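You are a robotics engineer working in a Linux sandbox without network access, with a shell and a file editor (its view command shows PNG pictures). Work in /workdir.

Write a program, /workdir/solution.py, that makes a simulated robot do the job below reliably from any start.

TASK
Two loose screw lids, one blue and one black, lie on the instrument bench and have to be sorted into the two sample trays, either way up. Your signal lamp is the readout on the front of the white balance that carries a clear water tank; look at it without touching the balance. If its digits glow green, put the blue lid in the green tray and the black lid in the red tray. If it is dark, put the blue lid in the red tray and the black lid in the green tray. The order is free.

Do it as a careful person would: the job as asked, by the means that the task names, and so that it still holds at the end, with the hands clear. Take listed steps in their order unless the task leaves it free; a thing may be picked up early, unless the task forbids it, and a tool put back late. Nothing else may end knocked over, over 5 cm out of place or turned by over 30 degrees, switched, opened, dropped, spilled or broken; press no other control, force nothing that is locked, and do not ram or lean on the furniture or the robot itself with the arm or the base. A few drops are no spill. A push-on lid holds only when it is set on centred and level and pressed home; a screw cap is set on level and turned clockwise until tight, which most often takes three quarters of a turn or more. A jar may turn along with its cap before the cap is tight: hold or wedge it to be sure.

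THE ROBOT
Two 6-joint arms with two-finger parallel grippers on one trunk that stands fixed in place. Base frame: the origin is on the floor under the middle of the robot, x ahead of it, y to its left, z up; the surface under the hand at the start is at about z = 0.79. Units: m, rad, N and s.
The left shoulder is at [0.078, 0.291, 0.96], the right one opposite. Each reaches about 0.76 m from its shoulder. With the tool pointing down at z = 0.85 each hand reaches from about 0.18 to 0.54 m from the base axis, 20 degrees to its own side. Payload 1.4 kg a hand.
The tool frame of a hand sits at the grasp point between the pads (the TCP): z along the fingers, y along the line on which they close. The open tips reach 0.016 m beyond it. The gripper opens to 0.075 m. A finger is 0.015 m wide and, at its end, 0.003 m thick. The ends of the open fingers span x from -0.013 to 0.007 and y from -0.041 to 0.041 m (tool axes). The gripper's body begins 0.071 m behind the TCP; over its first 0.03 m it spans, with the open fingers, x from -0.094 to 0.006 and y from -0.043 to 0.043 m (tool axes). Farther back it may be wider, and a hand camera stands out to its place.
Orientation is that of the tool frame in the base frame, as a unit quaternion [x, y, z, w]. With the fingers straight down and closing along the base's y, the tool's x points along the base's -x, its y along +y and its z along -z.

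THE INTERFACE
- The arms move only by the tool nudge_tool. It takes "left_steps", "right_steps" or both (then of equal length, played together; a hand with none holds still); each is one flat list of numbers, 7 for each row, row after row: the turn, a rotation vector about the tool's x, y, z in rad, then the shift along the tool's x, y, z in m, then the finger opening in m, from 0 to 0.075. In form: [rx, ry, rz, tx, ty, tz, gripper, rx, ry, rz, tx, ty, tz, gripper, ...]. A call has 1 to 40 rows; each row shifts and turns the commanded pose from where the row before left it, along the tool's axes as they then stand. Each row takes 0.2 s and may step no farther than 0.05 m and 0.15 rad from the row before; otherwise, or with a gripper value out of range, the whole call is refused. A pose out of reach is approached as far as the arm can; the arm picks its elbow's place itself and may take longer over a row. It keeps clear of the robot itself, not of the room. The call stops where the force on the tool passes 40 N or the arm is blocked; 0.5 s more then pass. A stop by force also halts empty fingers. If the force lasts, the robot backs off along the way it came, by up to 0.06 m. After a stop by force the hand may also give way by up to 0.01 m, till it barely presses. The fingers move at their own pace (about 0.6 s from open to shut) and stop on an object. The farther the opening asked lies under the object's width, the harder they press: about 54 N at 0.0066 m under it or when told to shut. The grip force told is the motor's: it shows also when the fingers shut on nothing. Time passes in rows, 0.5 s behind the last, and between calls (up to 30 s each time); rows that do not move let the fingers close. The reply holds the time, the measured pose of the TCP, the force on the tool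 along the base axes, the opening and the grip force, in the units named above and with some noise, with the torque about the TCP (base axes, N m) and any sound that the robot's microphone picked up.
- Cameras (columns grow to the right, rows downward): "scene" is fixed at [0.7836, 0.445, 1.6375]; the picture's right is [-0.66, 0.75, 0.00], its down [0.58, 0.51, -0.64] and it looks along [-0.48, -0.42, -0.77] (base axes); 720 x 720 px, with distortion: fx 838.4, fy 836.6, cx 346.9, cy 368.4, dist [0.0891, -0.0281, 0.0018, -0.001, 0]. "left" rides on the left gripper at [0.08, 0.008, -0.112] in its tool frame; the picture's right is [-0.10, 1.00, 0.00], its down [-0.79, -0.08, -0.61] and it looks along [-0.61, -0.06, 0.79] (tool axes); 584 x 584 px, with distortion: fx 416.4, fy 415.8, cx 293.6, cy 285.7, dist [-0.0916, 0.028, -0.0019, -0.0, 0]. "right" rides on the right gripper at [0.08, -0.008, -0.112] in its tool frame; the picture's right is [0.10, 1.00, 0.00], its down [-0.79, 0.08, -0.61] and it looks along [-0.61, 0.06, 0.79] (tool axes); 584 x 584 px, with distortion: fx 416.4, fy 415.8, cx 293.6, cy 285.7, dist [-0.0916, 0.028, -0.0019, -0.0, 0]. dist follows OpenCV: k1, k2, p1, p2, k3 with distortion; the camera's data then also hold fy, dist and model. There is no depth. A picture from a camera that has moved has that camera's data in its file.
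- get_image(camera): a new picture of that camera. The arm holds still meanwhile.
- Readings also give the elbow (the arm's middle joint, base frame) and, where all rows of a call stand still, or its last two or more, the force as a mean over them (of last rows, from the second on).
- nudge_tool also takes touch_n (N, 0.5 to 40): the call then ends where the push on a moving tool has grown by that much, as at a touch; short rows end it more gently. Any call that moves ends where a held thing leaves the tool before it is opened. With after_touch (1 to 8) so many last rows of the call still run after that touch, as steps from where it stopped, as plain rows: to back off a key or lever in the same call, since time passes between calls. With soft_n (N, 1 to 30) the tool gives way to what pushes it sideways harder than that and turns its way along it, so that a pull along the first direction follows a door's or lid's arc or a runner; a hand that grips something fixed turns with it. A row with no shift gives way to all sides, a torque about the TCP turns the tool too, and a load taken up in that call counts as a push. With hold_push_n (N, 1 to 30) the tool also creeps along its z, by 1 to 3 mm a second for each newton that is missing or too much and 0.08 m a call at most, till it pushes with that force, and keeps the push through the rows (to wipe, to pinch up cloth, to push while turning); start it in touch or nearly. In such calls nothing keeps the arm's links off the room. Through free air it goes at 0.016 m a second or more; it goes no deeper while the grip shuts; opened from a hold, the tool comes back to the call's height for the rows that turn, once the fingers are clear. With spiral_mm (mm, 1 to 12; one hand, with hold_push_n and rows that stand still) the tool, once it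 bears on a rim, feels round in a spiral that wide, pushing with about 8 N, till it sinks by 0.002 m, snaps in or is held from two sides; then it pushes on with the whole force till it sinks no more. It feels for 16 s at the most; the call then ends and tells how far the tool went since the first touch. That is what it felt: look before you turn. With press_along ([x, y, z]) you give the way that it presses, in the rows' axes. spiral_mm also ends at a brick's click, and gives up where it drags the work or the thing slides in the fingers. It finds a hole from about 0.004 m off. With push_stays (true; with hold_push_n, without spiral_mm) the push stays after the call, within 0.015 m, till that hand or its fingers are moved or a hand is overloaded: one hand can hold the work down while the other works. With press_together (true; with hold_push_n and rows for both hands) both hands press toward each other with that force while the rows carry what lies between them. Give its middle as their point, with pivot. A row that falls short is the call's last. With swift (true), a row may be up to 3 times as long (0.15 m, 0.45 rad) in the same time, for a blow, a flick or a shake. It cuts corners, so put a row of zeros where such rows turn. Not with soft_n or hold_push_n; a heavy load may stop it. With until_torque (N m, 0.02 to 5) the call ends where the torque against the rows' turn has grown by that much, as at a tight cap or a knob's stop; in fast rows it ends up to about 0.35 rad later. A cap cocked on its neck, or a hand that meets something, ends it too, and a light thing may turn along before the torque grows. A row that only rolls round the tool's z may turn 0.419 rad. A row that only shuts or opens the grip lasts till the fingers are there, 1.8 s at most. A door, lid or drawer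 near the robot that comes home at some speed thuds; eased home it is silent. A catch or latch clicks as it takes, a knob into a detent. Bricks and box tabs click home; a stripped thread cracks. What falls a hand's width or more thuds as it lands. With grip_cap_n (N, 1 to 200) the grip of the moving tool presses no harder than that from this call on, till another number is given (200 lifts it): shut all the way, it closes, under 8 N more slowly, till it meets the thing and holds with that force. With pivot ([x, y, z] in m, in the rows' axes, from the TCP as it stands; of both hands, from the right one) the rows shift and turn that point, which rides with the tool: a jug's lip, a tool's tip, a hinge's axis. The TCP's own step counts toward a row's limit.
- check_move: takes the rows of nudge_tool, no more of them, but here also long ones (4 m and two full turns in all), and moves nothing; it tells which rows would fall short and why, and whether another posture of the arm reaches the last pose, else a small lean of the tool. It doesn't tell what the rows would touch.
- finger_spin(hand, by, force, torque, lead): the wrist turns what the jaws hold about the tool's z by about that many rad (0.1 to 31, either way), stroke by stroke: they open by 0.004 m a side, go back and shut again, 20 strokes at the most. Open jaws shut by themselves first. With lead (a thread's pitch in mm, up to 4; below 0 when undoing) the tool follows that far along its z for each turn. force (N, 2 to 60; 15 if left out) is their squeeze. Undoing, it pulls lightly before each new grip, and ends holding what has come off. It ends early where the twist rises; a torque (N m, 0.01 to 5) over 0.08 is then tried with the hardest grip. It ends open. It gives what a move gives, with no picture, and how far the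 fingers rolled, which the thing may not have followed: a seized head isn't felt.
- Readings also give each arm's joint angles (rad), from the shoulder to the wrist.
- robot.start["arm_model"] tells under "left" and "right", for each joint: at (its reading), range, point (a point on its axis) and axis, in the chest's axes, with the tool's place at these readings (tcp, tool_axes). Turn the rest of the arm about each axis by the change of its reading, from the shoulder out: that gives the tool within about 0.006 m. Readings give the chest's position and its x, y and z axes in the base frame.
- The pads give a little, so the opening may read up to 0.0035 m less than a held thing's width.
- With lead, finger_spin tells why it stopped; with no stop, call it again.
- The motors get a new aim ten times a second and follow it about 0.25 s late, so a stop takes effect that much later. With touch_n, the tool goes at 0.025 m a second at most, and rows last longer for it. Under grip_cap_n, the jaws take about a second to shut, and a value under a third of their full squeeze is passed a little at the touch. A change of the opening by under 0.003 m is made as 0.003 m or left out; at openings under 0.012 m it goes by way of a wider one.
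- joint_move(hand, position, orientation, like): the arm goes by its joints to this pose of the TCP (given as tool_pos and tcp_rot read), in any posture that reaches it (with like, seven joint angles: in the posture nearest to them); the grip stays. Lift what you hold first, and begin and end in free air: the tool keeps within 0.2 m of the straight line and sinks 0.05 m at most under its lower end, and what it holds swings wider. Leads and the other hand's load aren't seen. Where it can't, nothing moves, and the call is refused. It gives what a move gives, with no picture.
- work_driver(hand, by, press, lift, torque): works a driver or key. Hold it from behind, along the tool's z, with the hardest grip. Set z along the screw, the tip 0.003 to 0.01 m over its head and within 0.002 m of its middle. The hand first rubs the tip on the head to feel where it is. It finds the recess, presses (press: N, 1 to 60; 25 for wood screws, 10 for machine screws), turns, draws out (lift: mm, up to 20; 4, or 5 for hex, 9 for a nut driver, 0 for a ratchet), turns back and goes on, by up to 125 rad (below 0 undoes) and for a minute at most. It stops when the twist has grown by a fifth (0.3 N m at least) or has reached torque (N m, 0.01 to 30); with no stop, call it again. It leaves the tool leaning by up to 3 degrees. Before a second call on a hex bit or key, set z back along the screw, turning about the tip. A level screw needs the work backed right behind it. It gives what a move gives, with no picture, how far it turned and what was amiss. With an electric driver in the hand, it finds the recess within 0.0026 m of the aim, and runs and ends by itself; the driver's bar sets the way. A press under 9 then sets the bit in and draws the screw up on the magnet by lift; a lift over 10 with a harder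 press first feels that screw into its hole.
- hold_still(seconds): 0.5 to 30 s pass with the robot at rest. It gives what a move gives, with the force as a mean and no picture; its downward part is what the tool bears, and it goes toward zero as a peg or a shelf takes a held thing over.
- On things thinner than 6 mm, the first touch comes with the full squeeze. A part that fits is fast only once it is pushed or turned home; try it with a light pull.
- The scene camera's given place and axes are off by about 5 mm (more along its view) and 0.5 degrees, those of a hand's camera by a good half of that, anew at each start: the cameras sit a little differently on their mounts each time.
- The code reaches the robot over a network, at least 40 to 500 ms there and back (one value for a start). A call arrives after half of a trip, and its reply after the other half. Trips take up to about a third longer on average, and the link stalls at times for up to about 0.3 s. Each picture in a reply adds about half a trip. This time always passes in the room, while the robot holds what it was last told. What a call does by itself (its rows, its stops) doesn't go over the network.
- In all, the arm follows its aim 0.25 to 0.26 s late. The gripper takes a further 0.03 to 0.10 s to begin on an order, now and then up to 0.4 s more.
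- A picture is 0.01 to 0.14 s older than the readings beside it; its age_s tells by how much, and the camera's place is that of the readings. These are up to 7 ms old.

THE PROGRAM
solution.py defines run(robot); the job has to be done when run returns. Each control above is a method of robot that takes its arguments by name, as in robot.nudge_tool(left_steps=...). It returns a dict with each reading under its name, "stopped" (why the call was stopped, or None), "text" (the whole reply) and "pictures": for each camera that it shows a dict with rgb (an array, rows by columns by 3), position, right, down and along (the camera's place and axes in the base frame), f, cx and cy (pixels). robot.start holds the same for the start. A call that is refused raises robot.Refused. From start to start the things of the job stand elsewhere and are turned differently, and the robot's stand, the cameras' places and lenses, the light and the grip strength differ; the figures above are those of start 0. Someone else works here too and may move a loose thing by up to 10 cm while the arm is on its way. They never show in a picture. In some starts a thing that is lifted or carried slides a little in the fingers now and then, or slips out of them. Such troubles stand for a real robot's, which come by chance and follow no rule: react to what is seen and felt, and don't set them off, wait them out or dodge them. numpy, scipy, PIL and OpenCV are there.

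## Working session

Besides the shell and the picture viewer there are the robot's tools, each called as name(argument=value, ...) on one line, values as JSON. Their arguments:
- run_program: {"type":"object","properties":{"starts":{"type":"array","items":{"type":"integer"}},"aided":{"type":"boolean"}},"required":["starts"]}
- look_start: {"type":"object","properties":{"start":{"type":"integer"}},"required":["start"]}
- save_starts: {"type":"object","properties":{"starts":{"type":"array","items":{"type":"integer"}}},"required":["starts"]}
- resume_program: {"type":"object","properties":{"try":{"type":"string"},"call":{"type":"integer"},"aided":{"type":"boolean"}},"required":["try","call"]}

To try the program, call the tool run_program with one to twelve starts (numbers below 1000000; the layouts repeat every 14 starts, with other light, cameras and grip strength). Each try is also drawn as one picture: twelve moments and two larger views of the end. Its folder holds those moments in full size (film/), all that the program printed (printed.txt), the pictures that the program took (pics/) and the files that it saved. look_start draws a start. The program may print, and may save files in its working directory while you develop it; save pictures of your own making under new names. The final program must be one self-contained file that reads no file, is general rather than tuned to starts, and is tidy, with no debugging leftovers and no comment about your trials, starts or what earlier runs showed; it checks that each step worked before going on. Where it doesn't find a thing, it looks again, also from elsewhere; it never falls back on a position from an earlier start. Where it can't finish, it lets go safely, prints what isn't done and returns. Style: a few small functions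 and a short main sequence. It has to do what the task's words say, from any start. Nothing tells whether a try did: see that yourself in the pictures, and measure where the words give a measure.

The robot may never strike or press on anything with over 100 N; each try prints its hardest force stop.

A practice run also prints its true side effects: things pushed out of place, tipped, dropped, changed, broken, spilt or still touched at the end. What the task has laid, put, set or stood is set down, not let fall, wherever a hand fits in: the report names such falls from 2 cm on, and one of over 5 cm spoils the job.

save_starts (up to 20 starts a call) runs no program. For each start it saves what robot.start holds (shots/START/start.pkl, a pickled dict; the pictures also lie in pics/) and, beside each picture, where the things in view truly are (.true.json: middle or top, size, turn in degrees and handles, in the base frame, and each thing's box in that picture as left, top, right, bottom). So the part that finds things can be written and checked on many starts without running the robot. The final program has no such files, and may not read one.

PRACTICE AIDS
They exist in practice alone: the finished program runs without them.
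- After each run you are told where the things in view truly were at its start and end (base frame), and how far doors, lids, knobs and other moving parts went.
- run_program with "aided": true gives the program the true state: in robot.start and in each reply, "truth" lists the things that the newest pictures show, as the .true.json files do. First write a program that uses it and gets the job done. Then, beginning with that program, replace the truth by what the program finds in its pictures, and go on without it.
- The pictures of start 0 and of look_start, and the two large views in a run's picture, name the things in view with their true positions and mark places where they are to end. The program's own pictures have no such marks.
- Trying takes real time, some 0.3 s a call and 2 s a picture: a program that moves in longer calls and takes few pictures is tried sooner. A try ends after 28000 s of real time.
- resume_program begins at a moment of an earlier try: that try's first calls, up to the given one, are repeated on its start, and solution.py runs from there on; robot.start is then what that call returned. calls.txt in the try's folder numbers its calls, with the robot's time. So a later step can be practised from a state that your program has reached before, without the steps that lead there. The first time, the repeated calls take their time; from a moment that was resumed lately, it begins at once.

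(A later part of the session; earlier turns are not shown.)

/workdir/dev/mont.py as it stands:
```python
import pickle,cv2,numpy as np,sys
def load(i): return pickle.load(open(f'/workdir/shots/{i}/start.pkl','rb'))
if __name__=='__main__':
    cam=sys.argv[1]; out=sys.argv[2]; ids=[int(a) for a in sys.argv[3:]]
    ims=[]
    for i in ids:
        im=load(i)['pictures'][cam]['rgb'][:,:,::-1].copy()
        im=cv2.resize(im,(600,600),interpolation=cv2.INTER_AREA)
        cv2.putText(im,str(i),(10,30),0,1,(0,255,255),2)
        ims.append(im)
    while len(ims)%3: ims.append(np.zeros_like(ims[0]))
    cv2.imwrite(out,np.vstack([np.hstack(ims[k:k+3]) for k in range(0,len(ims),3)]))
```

View /workdir/dev/m1.png

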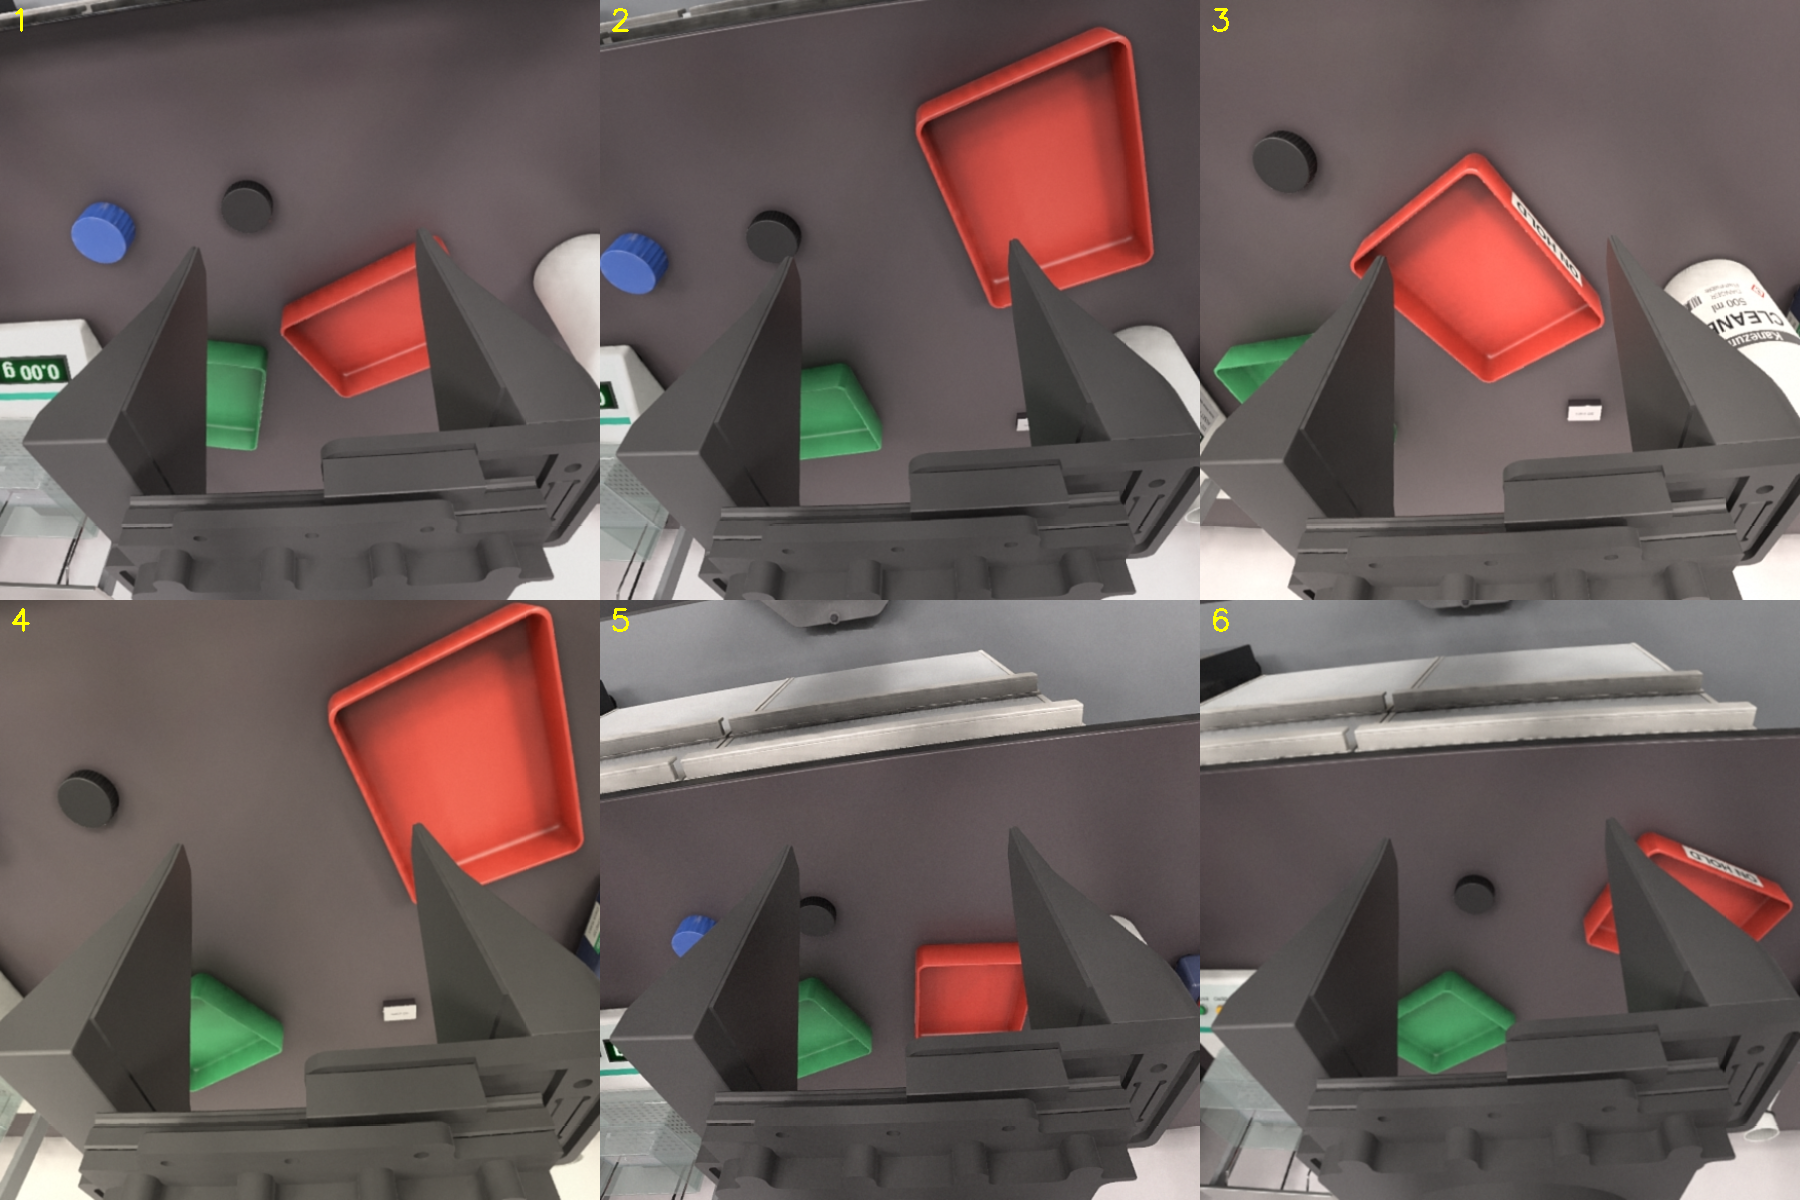

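View /workdir/dev/m2.png

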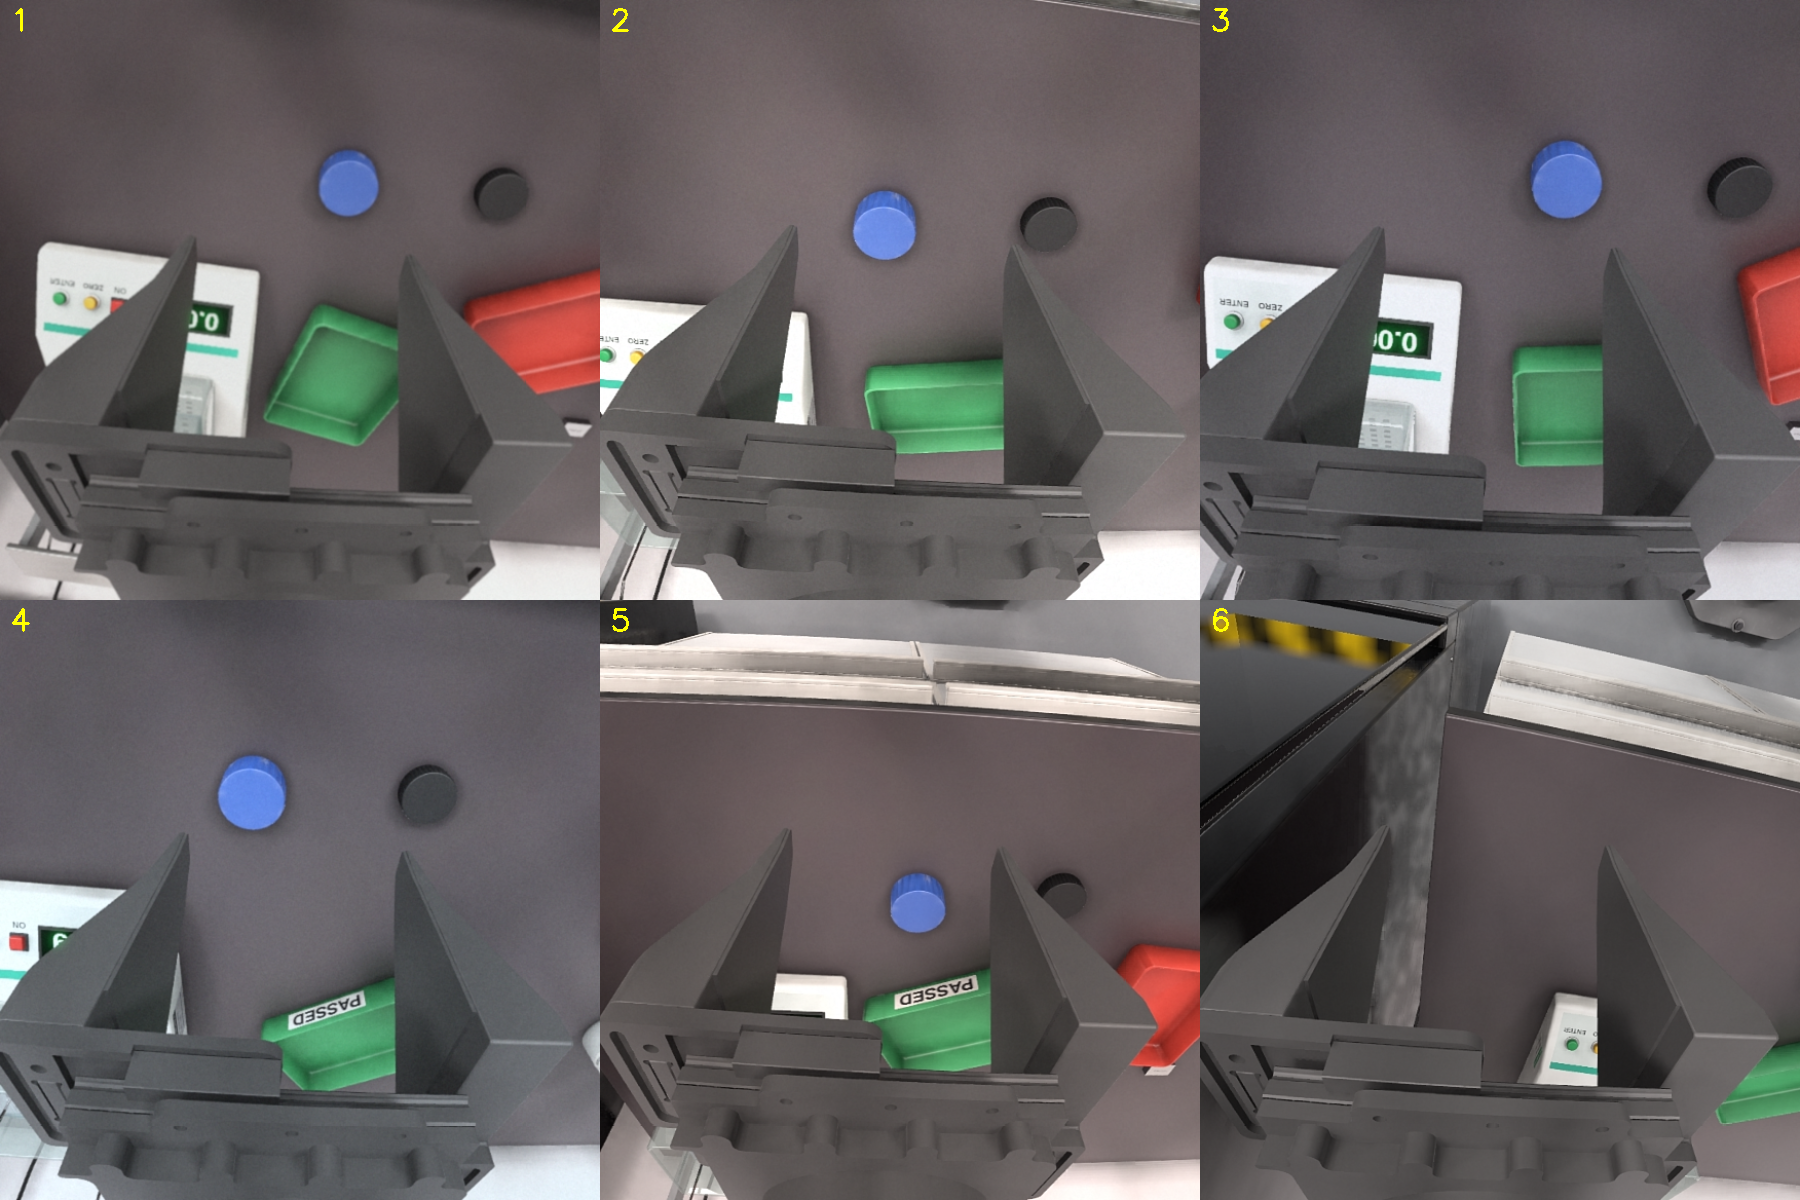

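save_starts(starts=[20,21,22,23,24,25,26,27,28,29,30,31,32,33,34,35,36,37,38,39])

```text
shots/20: start.pkl, pics/000_scene.true.json, pics/000_right.true.json, pics/000_left.true.json
shots/21: start.pkl, pics/000_scene.true.json, pics/000_right.true.json, pics/000_left.true.json
shots/22: start.pkl, pics/000_scene.true.json, pics/000_right.true.json, pics/000_left.true.json
shots/23: start.pkl, pics/000_scene.true.json, pics/000_right.true.json, pics/000_left.true.json
shots/24: start.pkl, pics/000_scene.true.json, pics/000_right.true.json, pics/000_left.true.json
shots/25: start.pkl, pics/000_scene.true.json, pics/000_right.true.json, pics/000_left.true.json
shots/26: start.pkl, pics/000_scene.true.json, pics/000_right.true.json, pics/000_left.true.json
shots/27: start.pkl, pics/000_scene.true.json, pics/000_right.true.json, pics/000_left.true.json
shots/28: start.pkl, pics/000_scene.true.json, pics/000_right.true.json, pics/000_left.true.json
shots/29: start.pkl, pics/000_scene.true.json, pics/000_right.true.json, pics/000_left.true.json
shots/30: start.pkl, pics/000_scene.true.json, pics/000_right.true.json, pics/000_left.true.json
shots/31: start.pkl, pics/000_scene.true.json, pics/000_right.true.json, pics/000_left.true.json
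shots/32: start.pkl, pics/000_scene.true.json, pics/000_right.true.json, pics/000_left.true.json
shots/33: start.pkl, pics/000_scene.true.json, pics/000_right.true.json, pics/000_left.true.json
shots/34: start.pkl, pics/000_scene.true.json, pics/000_right.true.json, pics/000_left.true.json
shots/35: start.pkl, pics/000_scene.true.json, pics/000_right.true.json, pics/000_left.true.json
shots/36: start.pkl, pics/000_scene.true.json, pics/000_right.true.json, pics/000_left.true.json
shots/37: start.pkl, pics/000_scene.true.json, pics/000_right.true.json, pics/000_left.true.json
shots/38: start.pkl, pics/000_scene.true.json, pics/000_right.true.json, pics/000_left.true.json
shots/39: start.pkl, pics/000_scene.true.json, pics/000_right.true.json, pics/000_left.true.json
```

```bash
cd /workdir; cat > solution.py <<'E'
import numpy as np, pickle
from scipy.spatial.transform import Rotation as Rot
BASE={'left':np.array([0.06,0.3]),'right':np.array([0.06,-0.3])}
def pose(r,h): return np.array(r[h+'_tool_pos']),Rot.from_quat(r[h+'_tcp_rot'])
def orient(h,p,tilt,roll=0):
    d=np.array(p[:2])-BASE[h]
    return Rot.from_euler('z',np.arctan2(d[1],d[0]))*Rot.from_euler('y',np.pi-np.radians(tilt))*Rot.from_euler('z',np.radians(roll))
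def rows(p0,R0,p1,R1,g,step=0.03):
    rv=(R0.inv()*R1).as_rotvec()
    n=int(max(1,np.ceil(np.linalg.norm(p1-p0)/step),np.ceil(np.linalg.norm(rv)/0.12)))
    out=[]
    for i in range(n):
        R=R0*Rot.from_rotvec(rv*i/n)
        out+=[*(rv/n),*R.inv().apply((p1-p0)/n),g]
    return [float(v) for v in out]
def run(robot):
    r=robot.start; log=[]
    def go(h,p,tilt,g=0.075,roll=0,n=2,pics=True):
        nonlocal r
        p=np.array(p,float); R=orient(h,p,tilt,roll)
        for k in range(n):
            p0,R0=pose(r,h)
            r=robot.nudge_tool(**{h+'_steps':rows(p0,R0,p,R,g)})
            p1,R1=pose(r,h)
            print(h,p,tilt,k,'err',np.round((p1-p)*1000,1),np.round(np.degrees((R.inv()*R1).as_rotvec()),1),r['stopped'],r[h+'_contact_force'],'t',r['t'],list(r['pictures']))
        if pics:
            a=robot.get_image(camera=h); b=robot.get_image(camera='scene')
            log.append((h,a,b))
    go('right',[0.33,-0.12,0.98],15)
    print(r['text']); print([k for k in r])
    go('right',[0.38,-0.08,0.90],20)
    go('right',[0.39,-0.075,0.85],20)
    go('right',[0.39,-0.075,0.90],20,g=0.047)
    go('right',[0.40,-0.2,0.98],30,g=0.0)
    go('right',[0.5,-0.03,0.90],30,g=0.075)
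    go('right',[0.58,0.03,0.88],38,g=0.075)
    print(robot.check_move(right_steps=[0,0,0,0,0,0.05,0.075,0,0,0,0,0,0.05,0.075]))
    go('right',[0.35,-0.2,0.95],10,g=0.075,pics=False)
    go('left',[0.35,0.1,0.92],15)
    go('left',[0.38,0.07,0.85],15)
    go('left',[0.38,0.07,0.92],15,g=0.04)
    go('left',[0.38,0.3,0.92],15)
    pickle.dump(log,open('log.pkl','wb'))
E
```

```text
(no output)
```

run_program(starts=[0], aided=true)

```text
start 0: the program ran to its end; ended at 35 s after 47 calls; force stops 0; side effects: none; picture: runs/003_start0/film.png
truly, at the start (base frame, m): cap middle [0.4, -0.07, 0.803], turned -90.0 degrees; tray pass top [0.599, 0.042, 0.794], turned -71.0 degrees; lid middle [0.39, 0.06, 0.798], turned -90.0 degrees; tray hold top [0.403, 0.312, 0.794], turned 82.0 degrees; sample tray middle [0.403, 0.312, 0.807], turned 82.0 degrees; density balance enter button middle [0.536, -0.318, 0.839], slid to -0.0 (shut 0.0, open 0.003); density balance zero button middle [0.536, -0.288, 0.839], slid to -0.0 (shut 0.0, open 0.003); cleaner bottle middle [0.578, 0.258, 0.874], turned 26.0 degrees; density balance power button middle [0.536, -0.262, 0.839], slid to -0.0 (shut 0.0, open 0.003); sample tray middle [0.599, 0.042, 0.807], turned -71.0 degrees; fifth instrument bench drawer middle [0.421, 0.145, 0.619], slid to 0.0 (shut 0.0, open 0.36); sixth instrument bench drawer middle [0.421, -0.265, 0.619], slid to 0.0 (shut 0.0, open 0.36); water tank middle [0.66, -0.24, 0.897], turned -90.0 degrees; density balance middle [0.645, -0.24, 0.893], turned -90.0 degrees; hard rubber durometer lever middle [0.586, 0.48, 1.097], turned to 0.5 degrees (shut 0.0, open 70.0)
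truly, at the end (base frame, m): cap middle [0.4, -0.07, 0.803], turned -90.0 degrees; tray pass top [0.599, 0.042, 0.794], turned -71.0 degrees; lid middle [0.39, 0.06, 0.798], turned -90.0 degrees; tray hold top [0.403, 0.312, 0.794], turned 82.0 degrees; sample tray middle [0.403, 0.312, 0.807], turned 82.0 degrees; cleaner bottle middle [0.578, 0.258, 0.874], turned 26.0 degrees; density balance power button middle [0.536, -0.262, 0.839], slid to -0.0 (shut 0.0, open 0.003); density balance zero button middle [0.536, -0.288, 0.839], slid to -0.0 (shut 0.0, open 0.003); density balance enter button middle [0.536, -0.318, 0.839], slid to -0.0 (shut 0.0, open 0.003); hard rubber durometer power button middle [0.55, 0.482, 0.837], slid to -0.0 (shut 0.0, open 0.003); water tank middle [0.66, -0.24, 0.897], turned -90.0 degrees; hard rubber durometer lever middle [0.586, 0.48, 1.097], turned to 0.5 degrees (shut 0.0, open 70.0); gauge block middle [0.68, 0.29, 0.795], turned -90.0 degrees; density balance middle [0.645, -0.24, 0.893], turned -90.0 degrees; hard rubber durometer middle [0.6, 0.54, 0.955], turned -90.0 degrees; sample tray middle [0.599, 0.042, 0.807], turned -71.0 degrees
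truly, parts that move: density balance enter button slides from 0 (shut) to 3 (open) mm: -0 at the start, -0 to -0 on the way, -0 at the end; density balance zero button slides from 0 (shut) to 3 (open) mm: -0 at the start, -0 to -0 on the way, -0 at the end; density balance power button slides from 0 (shut) to 3 (open) mm: -0 at the start, -0 to -0 on the way, -0 at the end; fifth instrument bench drawer slides from 0 (shut) to 360 (open) mm: 0 at the start, 0 to 0 on the way, 0 at the end; sixth instrument bench drawer slides from 0 (shut) to 360 (open) mm: 0 at the start, 0 to 0 on the way, 0 at the end; hard rubber durometer lever turns from 0 (shut) to 70 (open) degrees: 0.5 at the start, 0.5 to 0.5 on the way, 0.5 at the end; hard rubber durometer power button slides from 0 (shut) to 3 (open) mm: -0 at the start, -0 to -0 on the way, -0 at the end; hard rubber durometer head slides from 0 (shut) to 36 (open) mm: 0.3 at the start, 0.3 to 0.3 on the way, 0.3 at the end
_z': [0.855, 0.94]}, {'name': 'density balance', 'centre': [0.645, -0.24, 0.893], 'size': [0.21, 0.29, 0.206], 'yaw': -90.0, 'tilt': 0, 'foot_top_z': [0.79, 0.996]}, {'name': 'gauge block', 'centre': [0.68, 0.29, 0.795], 'size': [0.035, 0.025, 0.01], 'yaw': -90.0, 'tilt': 0, 'foot_top_z': [0.79, 0.8]}, {'name': 'density balance power button', 'centre': [0.536, -0.262, 0.839], 'handles': [[0.534, -0.262, 0.843]], 'moves': 'slides', 'axis': [0.44, 0.0, -0.9], 'now': -0.0, 'shut_open': [0.0, 0.003]}, {'name': 'density balance zero button', 'centre': [0.536, -0.288, 0.839], 'handles': [[0.534, -0.288, 0.843]], 'moves': 'slides', 'axis': [0.44, 0.0, -0.9], 'now': -0.0, 'shut_open': [0.0, 0.003]}, {'name': 'fifth instrument bench drawer', 'centre': [0.421, 0.145, 0.619], 'handles': [[0.239, 0.145, 0.708]],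 'moves': 'slides', 'axis': [-1.0, 0.0, 0.0], 'now': 0.0, 'shut_open': [0.0, 0.36]}, {'name': 'density balance enter button', 'centre': [0.536, -0.318, 0.839], 'handles': [[0.534, -0.318, 0.843]], 'moves': 'slides', 'axis': [0.44, 0.0, -0.9], 'now': -0.0, 'shut_open': [0.0, 0.003]}, {'name': 'sixth instrument bench drawer', 'centre': [0.421, -0.265, 0.619], 'handles': [[0.239, -0.265, 0.708]], 'moves': 'slides', 'axis': [-1.0, 0.0, 0.0], 'now': 0.0, 'shut_open': [0.0, 0.36]}, {'name': 'hard rubber durometer lever', 'centre': [0.586, 0.48, 1.097], 'handles': [[0.57, 0.444, 1.13]], 'moves': 'turns', 'axis': [0.0, -1.0, 0.0], 'pivot': [0.6, 0.514, 1.07], 'now': 0.5, 'shut_open': [0.0, 70.0]}], 'pictures': {}}
right [ 0.35 -0.2   0.95] 10 0 err [ 1.3  0.4 -1.5] [-0.6  0.5  0.1] None [6.6, 2.7, 2.3] t 22.7 []
right [ 0.35 -0.2   0.95] 10 1 err [-0.1 -0.3 -1.5] [-0.1  0.4 -0. ] None [4.9, 2.0, 1.0] t 23.5 []
left [0.35 0.1  0.92] 15 0 err [ 2.1 -0.8  4.7] [-0.2 -0.7 -0.4] None [0.1, 0.5, 1.5] t 25.3 []
left [0.35 0.1  0.92] 15 1 err [-0.2  0.2 -0.1] [ 0. -0.  0.] None [0.5, -0.5, 1.6] t 26.1 []
left [0.38 0.07 0.85] 15 0 err [-4.1  4.3 -3.2] [ 0.   0.9 -0.2] None [-5.4, 4.4, 1.4] t 27.7 []
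left [0.38 0.07 0.85] 15 1 err [ 1.1  0.4 -0.9] [ 0.1 -0.  -0.1] None [-3.7, 2.6, -0.1] t 28.5 []
left [0.38 0.07 0.92] 15 0 err [ 0.5 -1.8 -7.9] [0.2 0.8 0.7] None [-1.6, 2.4, -2.3] t 30.1 []
left [0.38 0.07 0.92] 15 1 err [ 1.2 -2.4  3. ] [-0.1 -0.7  0.2] None [4.8, -3.4, 1.0] t 30.9 []
left [0.38 0.3  0.92] 15 0 err [-3.8 -0.2  2.8] [-0.1  0.1 -0.2] None [6.8, -1.3, 0.5] t 33.4 []
left [0.38 0.3  0.92] 15 1 err [-3.2 -0.4  2.5] [ 0.1 -0.1  0.1] None [-4.7, -1.5, -0.6] t 34.2 []
```

```bash
cd /workdir; ls runs/003_start0 runs/003_start0/pics | head -40; cut -c1-900 runs/003_start0/printed.txt | head -50; cut -c1-200 runs/003_start0/calls.txt | head -8
```

```text
runs/003_start0:
calls.txt
film
film.png
log.pkl
pics
printed.txt
solution.py

runs/003_start0/pics:
000_left.json
000_left.png
000_right.json
000_right.png
000_scene.json
000_scene.png
003_right.json
003_right.png
004_scene.json
004_scene.png
007_right.json
007_right.png
008_scene.json
008_scene.png
011_right.json
011_right.png
012_scene.json
012_scene.png
015_right.json
015_right.png
016_scene.json
016_scene.png
019_right.json
019_right.png
020_scene.json
020_scene.png
023_right.json
023_right.png
024_scene.json
024_scene.png
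right [ 0.33 -0.12  0.98] 15 0 err [-2.4 -2.1  2.4] [-0.1  0.3 -0.4] None [-5.9, -5.3, -3.4] t 2.8 []
right [ 0.33 -0.12  0.98] 15 1 err [ 0.9  0.  -0.5] [-0.2  0.1 -0.1] None [-2.5, -1.9, -1.0] t 3.6 []
t: 3.6
left_tool_pos: [0.2929, 0.16, 0.9811]
left_tcp_rot: [0.0, 1.0, -0.003, 0.0]
left_contact_force: [-0.6, -0.1, -0.5]
left_moment: [-0.03, 0.01, 0.0]
left_width: 0.0751
left_grip_force: 0.1
left_joint angles: [0.466, 0.141, 0.0, 1.669, 1.328, 1.566, 0.466]
left_elbow: [0.1109, 0.274, 1.221]
right_tool_pos: [0.3309, -0.12, 0.9795]
right_tcp_rot: [-0.288, 0.949, 0.039, 0.124]
right_contact_force: [-2.5, -1.9, -1.0]
right_moment: [-0.01, 0.05, 0.02]
right_width: 0.0751
right_grip_force: 0.0
right_joint angles: [0.585, 0.127, 0.0, 1.679, 1.073, 1.567, -0.005]
right_elbow: [0.1049, -0.27, 1.2218]
right joints allow a turn about the tool's z of: [2.094, -2.094]
chest position: [-0.0, -0.0001, 0.96]
chest axes: [[1.0, 0.0, 0.0], [0.0, 1.0, 0.0], [0.0, 0.0, 1.0]]
['stopped', 'text', 't', 'left_tool_pos', 'left_tcp_rot', 'left_contact_force', 'left_moment', 'left_width', 'left_grip_force', 'left_joint angles', 'left_elbow', 'right_tool_pos', 'right_tcp_rot', 'right_contact_force', 'right_moment', 'right_width', 'right_grip_force', 'right_joint angles', 'right_elbow', "right joints allow a turn about the tool's z of", 'chest position', 'chest axes', 'truth', 'pictures']
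right [ 0.38 -0.08  0.9 ] 20 0 err [2.  3.9 2.5] [ 0.2 -1.1  0.4] None [0.6, 0.2, 3.2] t 5.4 []
right [ 0.38 -0.08  0.9 ] 20 1 err [ 0.2 -0.1 -0.7] [ 0.2 -0.4  0.1] None [2.4, 2.8, 1.8] t 6.2 []
right [ 0.39  -0.075  0.85 ] 20 0 err [-3.3 -0.3  1.4] [ 0.   0.4 -0.1] None [-0.5, -0.7, 2.5] t 7.6 []
right [ 0.39  -0.075  0.85 ] 20 1 err [-3.5 -3.2 -5.5] [0.2 1.4 0.1] None [-4.5, -2.5, 0.2] t 8.4 []
right [ 0.39  -0.075  0.9  ] 20 0 err [ 4.3 -0.8 -8. ] [0.1 0.  0. ] None [-1.9, -2.4, -2.4] t 9.7 []
right [ 0.39  -0.075  0.9  ] 20 1 err [ 0.7 -1.4 -0.7] [-0.2  0.2 -0.1] None [2.7, 1.7, -1.6] t 10.5 []
right [ 0.4  -0.2   0.98] 30 0 err [2.2 2.9 5.6] [-0.6 -0.9  0.2] None [2.8, 2.7, -0.4] t 12.5 []
right [ 0.4  -0.2   0.98] 30 1 err [-1.4  0.7  1. ] [-0.3 -0.   0.3] None [3.4, 0.8, 2.0] t 13.3 []
right [ 0.5  -0.03  0.9 ] 30 0 err [-1.2 -4.2  3.7] [ 0.4 -0.4  0.5] None [-5.0, -3.5, -0.2] t 15.9 []
right [ 0.5  -0.03  0.9 ] 30 1 err [-0.1 -0.3 -1.5] [ 0.1  0.2 -0.3] None [-6.9, -4.1, -1.4] t 16.7 []
right [0.58 0.03 0.88] 38 0 err [0.  2.  0.4] [ 0.  -0.3 -0.4] None [-12.2, -7.5, -1.5] t 18.4 []
right [0.58 0.03 0.88] 38 1 err [0.2 1.2 0.7] [ 0.1  0.1 -0.3] None [-0.9, -1.1, -0.1] t 19.2 []
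{'stopped': None, 'text': 'right hand would fall short: row 1, 2 (row 1: the arm is stretched; short by 0.015 m and 0.0 rad; no clear posture reaches the last pose from here; it does with the tool turned by [0.279, -0.436, 0.0] rad about the base axes)', 'right hand would fall short': 'row 1, 2 (row 1: the arm is stretched; short by 0.015 m and 0.0 rad; no clear posture reaches the last pose from here; it does with the tool turned by [0.279, -0.436, 0.0] rad about the base axes)', 'truth': [{'name': 'cap', 'centre': [0.4, -0.07, 0.803], 'size': [0.047, 0.047, 0.026], 'yaw': -90.0, 'tilt': 0, 'foot_top_z': [0.79, 0.816]}, {'name': 'tray pass', 'top': [0.599, 0.042, 0.794], 'size': [0.164, 0.124], 'yaw': -71.0}, {'name': 'lid', 'centre': [0.39, 0.06, 0.798], 'size': [0.042, 0.042, 0.016], 'yaw': -90.0, 'tilt': 0, 'foot_top_z': [0.79, 0.806]}, {'name': 'tray hold', 'top': [0.403, 0.312, 0.7
right [ 0.35 -0.2   0.95] 10 0 err [ 1.3  0.4 -1.5] [-0.6  0.5  0.1] None [6.6, 2.7, 2.3] t 22.7 []
right [ 0.35 -0.2   0.95] 10 1 err [-0.1 -0.3 -1.5] [-0.1  0.4 -0. ] None [4.9, 2.0, 1.0] t 23.5 []
left [0.35 0.1  0.92] 15 0 err [ 2.1 -0.8  4.7] [-0.2 -0.7 -0.4] None [0.1, 0.5, 1.5] t 25.3 []
left [0.35 0.1  0.92] 15 1 err [-0.2  0.2 -0.1] [ 0. -0.  0.] None [0.5, -0.5, 1.6] t 26.1 []
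left [0.38 0.07 0.85] 15 0 err [-4.1  4.3 -3.2] [ 0.   0.9 -0.2] None [-5.4, 4.4, 1.4] t 27.7 []
left [0.38 0.07 0.85] 15 1 err [ 1.1  0.4 -0.9] [ 0.1 -0.  -0.1] None [-3.7, 2.6, -0.1] t 28.5 []
left [0.38 0.07 0.92] 15 0 err [ 0.5 -1.8 -7.9] [0.2 0.8 0.7] None [-1.6, 2.4, -2.3] t 30.1 []
left [0.38 0.07 0.92] 15 1 err [ 1.2 -2.4  3. ] [-0.1 -0.7  0.2] None [4.8, -3.4, 1.0] t 30.9 []
left [0.38 0.3  0.92] 15 0 err [-3.8 -0.2  2.8] [-0.1  0.1 -0.2] None [6.8, -1.3, 0.5] t 33.4 []
left [0.38 0.3  0.92] 15 1 err [-3.2 -0.4  2.5] [ 0.1 -0.1  0.1] None [-4.7, -1.5, -0.6] t 34.2 []
1 2.8 s nudge_tool
2 3.6 s nudge_tool
3 3.7 s get_image
4 3.9 s get_image
5 5.4 s nudge_tool
6 6.2 s nudge_tool
7 6.3 s get_image
8 6.5 s get_image
```

View /workdir/runs/003_start0/film.png

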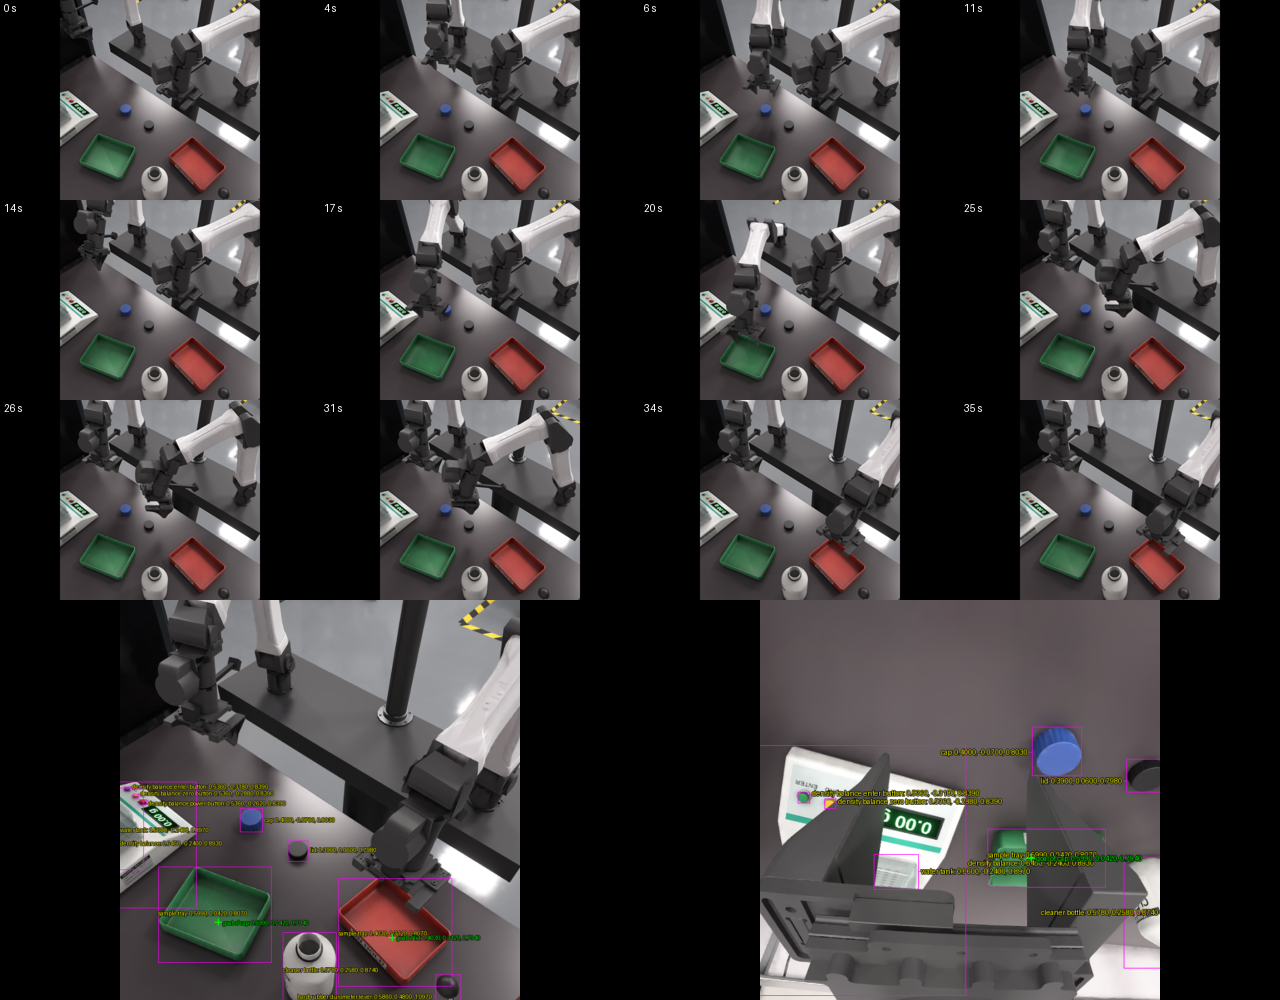

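```bash
cd /workdir; cat > dev/ov.py <<'E'
import pickle,cv2,numpy as np,sys
def project(p,P):
    P=np.asarray(P,float)
    c=(P-p['position'])@np.array([p['right'],p['down'],p['along']]).T
    K=np.array([[p['f'],0,p['cx']],[0,p['fy'],p['cy']],[0,0,1]])
    return cv2.projectPoints(c.reshape(-1,3),np.zeros(3),np.zeros(3),K,np.array(p['dist'],float))[0].reshape(-1,2)
def overlay(p,truth):
    im=p['rgb'][:,:,::-1].copy()
    a=np.linspace(0,2*np.pi,40)
    for t in truth:
        if t['name'] in('cap','lid'):
            r=t['size'][0]/2
            for z in t['foot_top_z']:
                P=np.c_[t['centre'][0]+r*np.cos(a),t['centre'][1]+r*np.sin(a),0*a+z]
                if ((P-p['position'])@p['along']).min()>0.03: cv2.polylines(im,[project(p,P).astype(np.int32)],True,(0,255,255),1)
        if t['name']=='sample tray':
            y=np.radians(t['yaw']);c,s=np.cos(y),np.sin(y)
            q=np.array([[1,1],[1,-1],[-1,-1],[-1,1]])*[.085,.065]@np.array([[c,s],[-s,c]])+t['centre'][:2]
            P=np.c_[q,[.825]*4]
            if ((P-p['position'])@p['along']).min()>0.05: cv2.polylines(im,[project(p,P).astype(np.int32)],True,(0,255,255),1)
    return im
def sheet(ims,out,cols=3,size=584):
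    ims=[cv2.resize(i,(size,size),interpolation=cv2.INTER_AREA) for i in ims]
    while len(ims)%cols: ims.append(np.zeros_like(ims[0]))
    cv2.imwrite(out,np.vstack([np.hstack(ims[k:k+cols]) for k in range(0,len(ims),cols)]))
if __name__=='__main__':
    log=pickle.load(open(sys.argv[1],'rb'))
    sheet([overlay(a['pictures'][h],a['truth']) for h,a,b in log],'dev/m1.png',4,480)
    sheet([overlay(b['pictures']['scene'],b['truth']) for h,a,b in (log[2],log[6],log[8])],'dev/m2.png',3,640)
E
python3 dev/ov.py runs/003_start0/log.pkl; python3 dev/mont.py scene dev/m3.png $(seq 18 39); python3 -c "
import cv2,numpy as np,pickle
from dev.ov import *
sheet([pickle.load(open(f'shots/{i}/start.pkl','rb'))['pictures']['scene']['rgb'][:,:,::-1] for i in range(18,40)],'dev/m3.png',6,320)"
```

```text
(no output)
```

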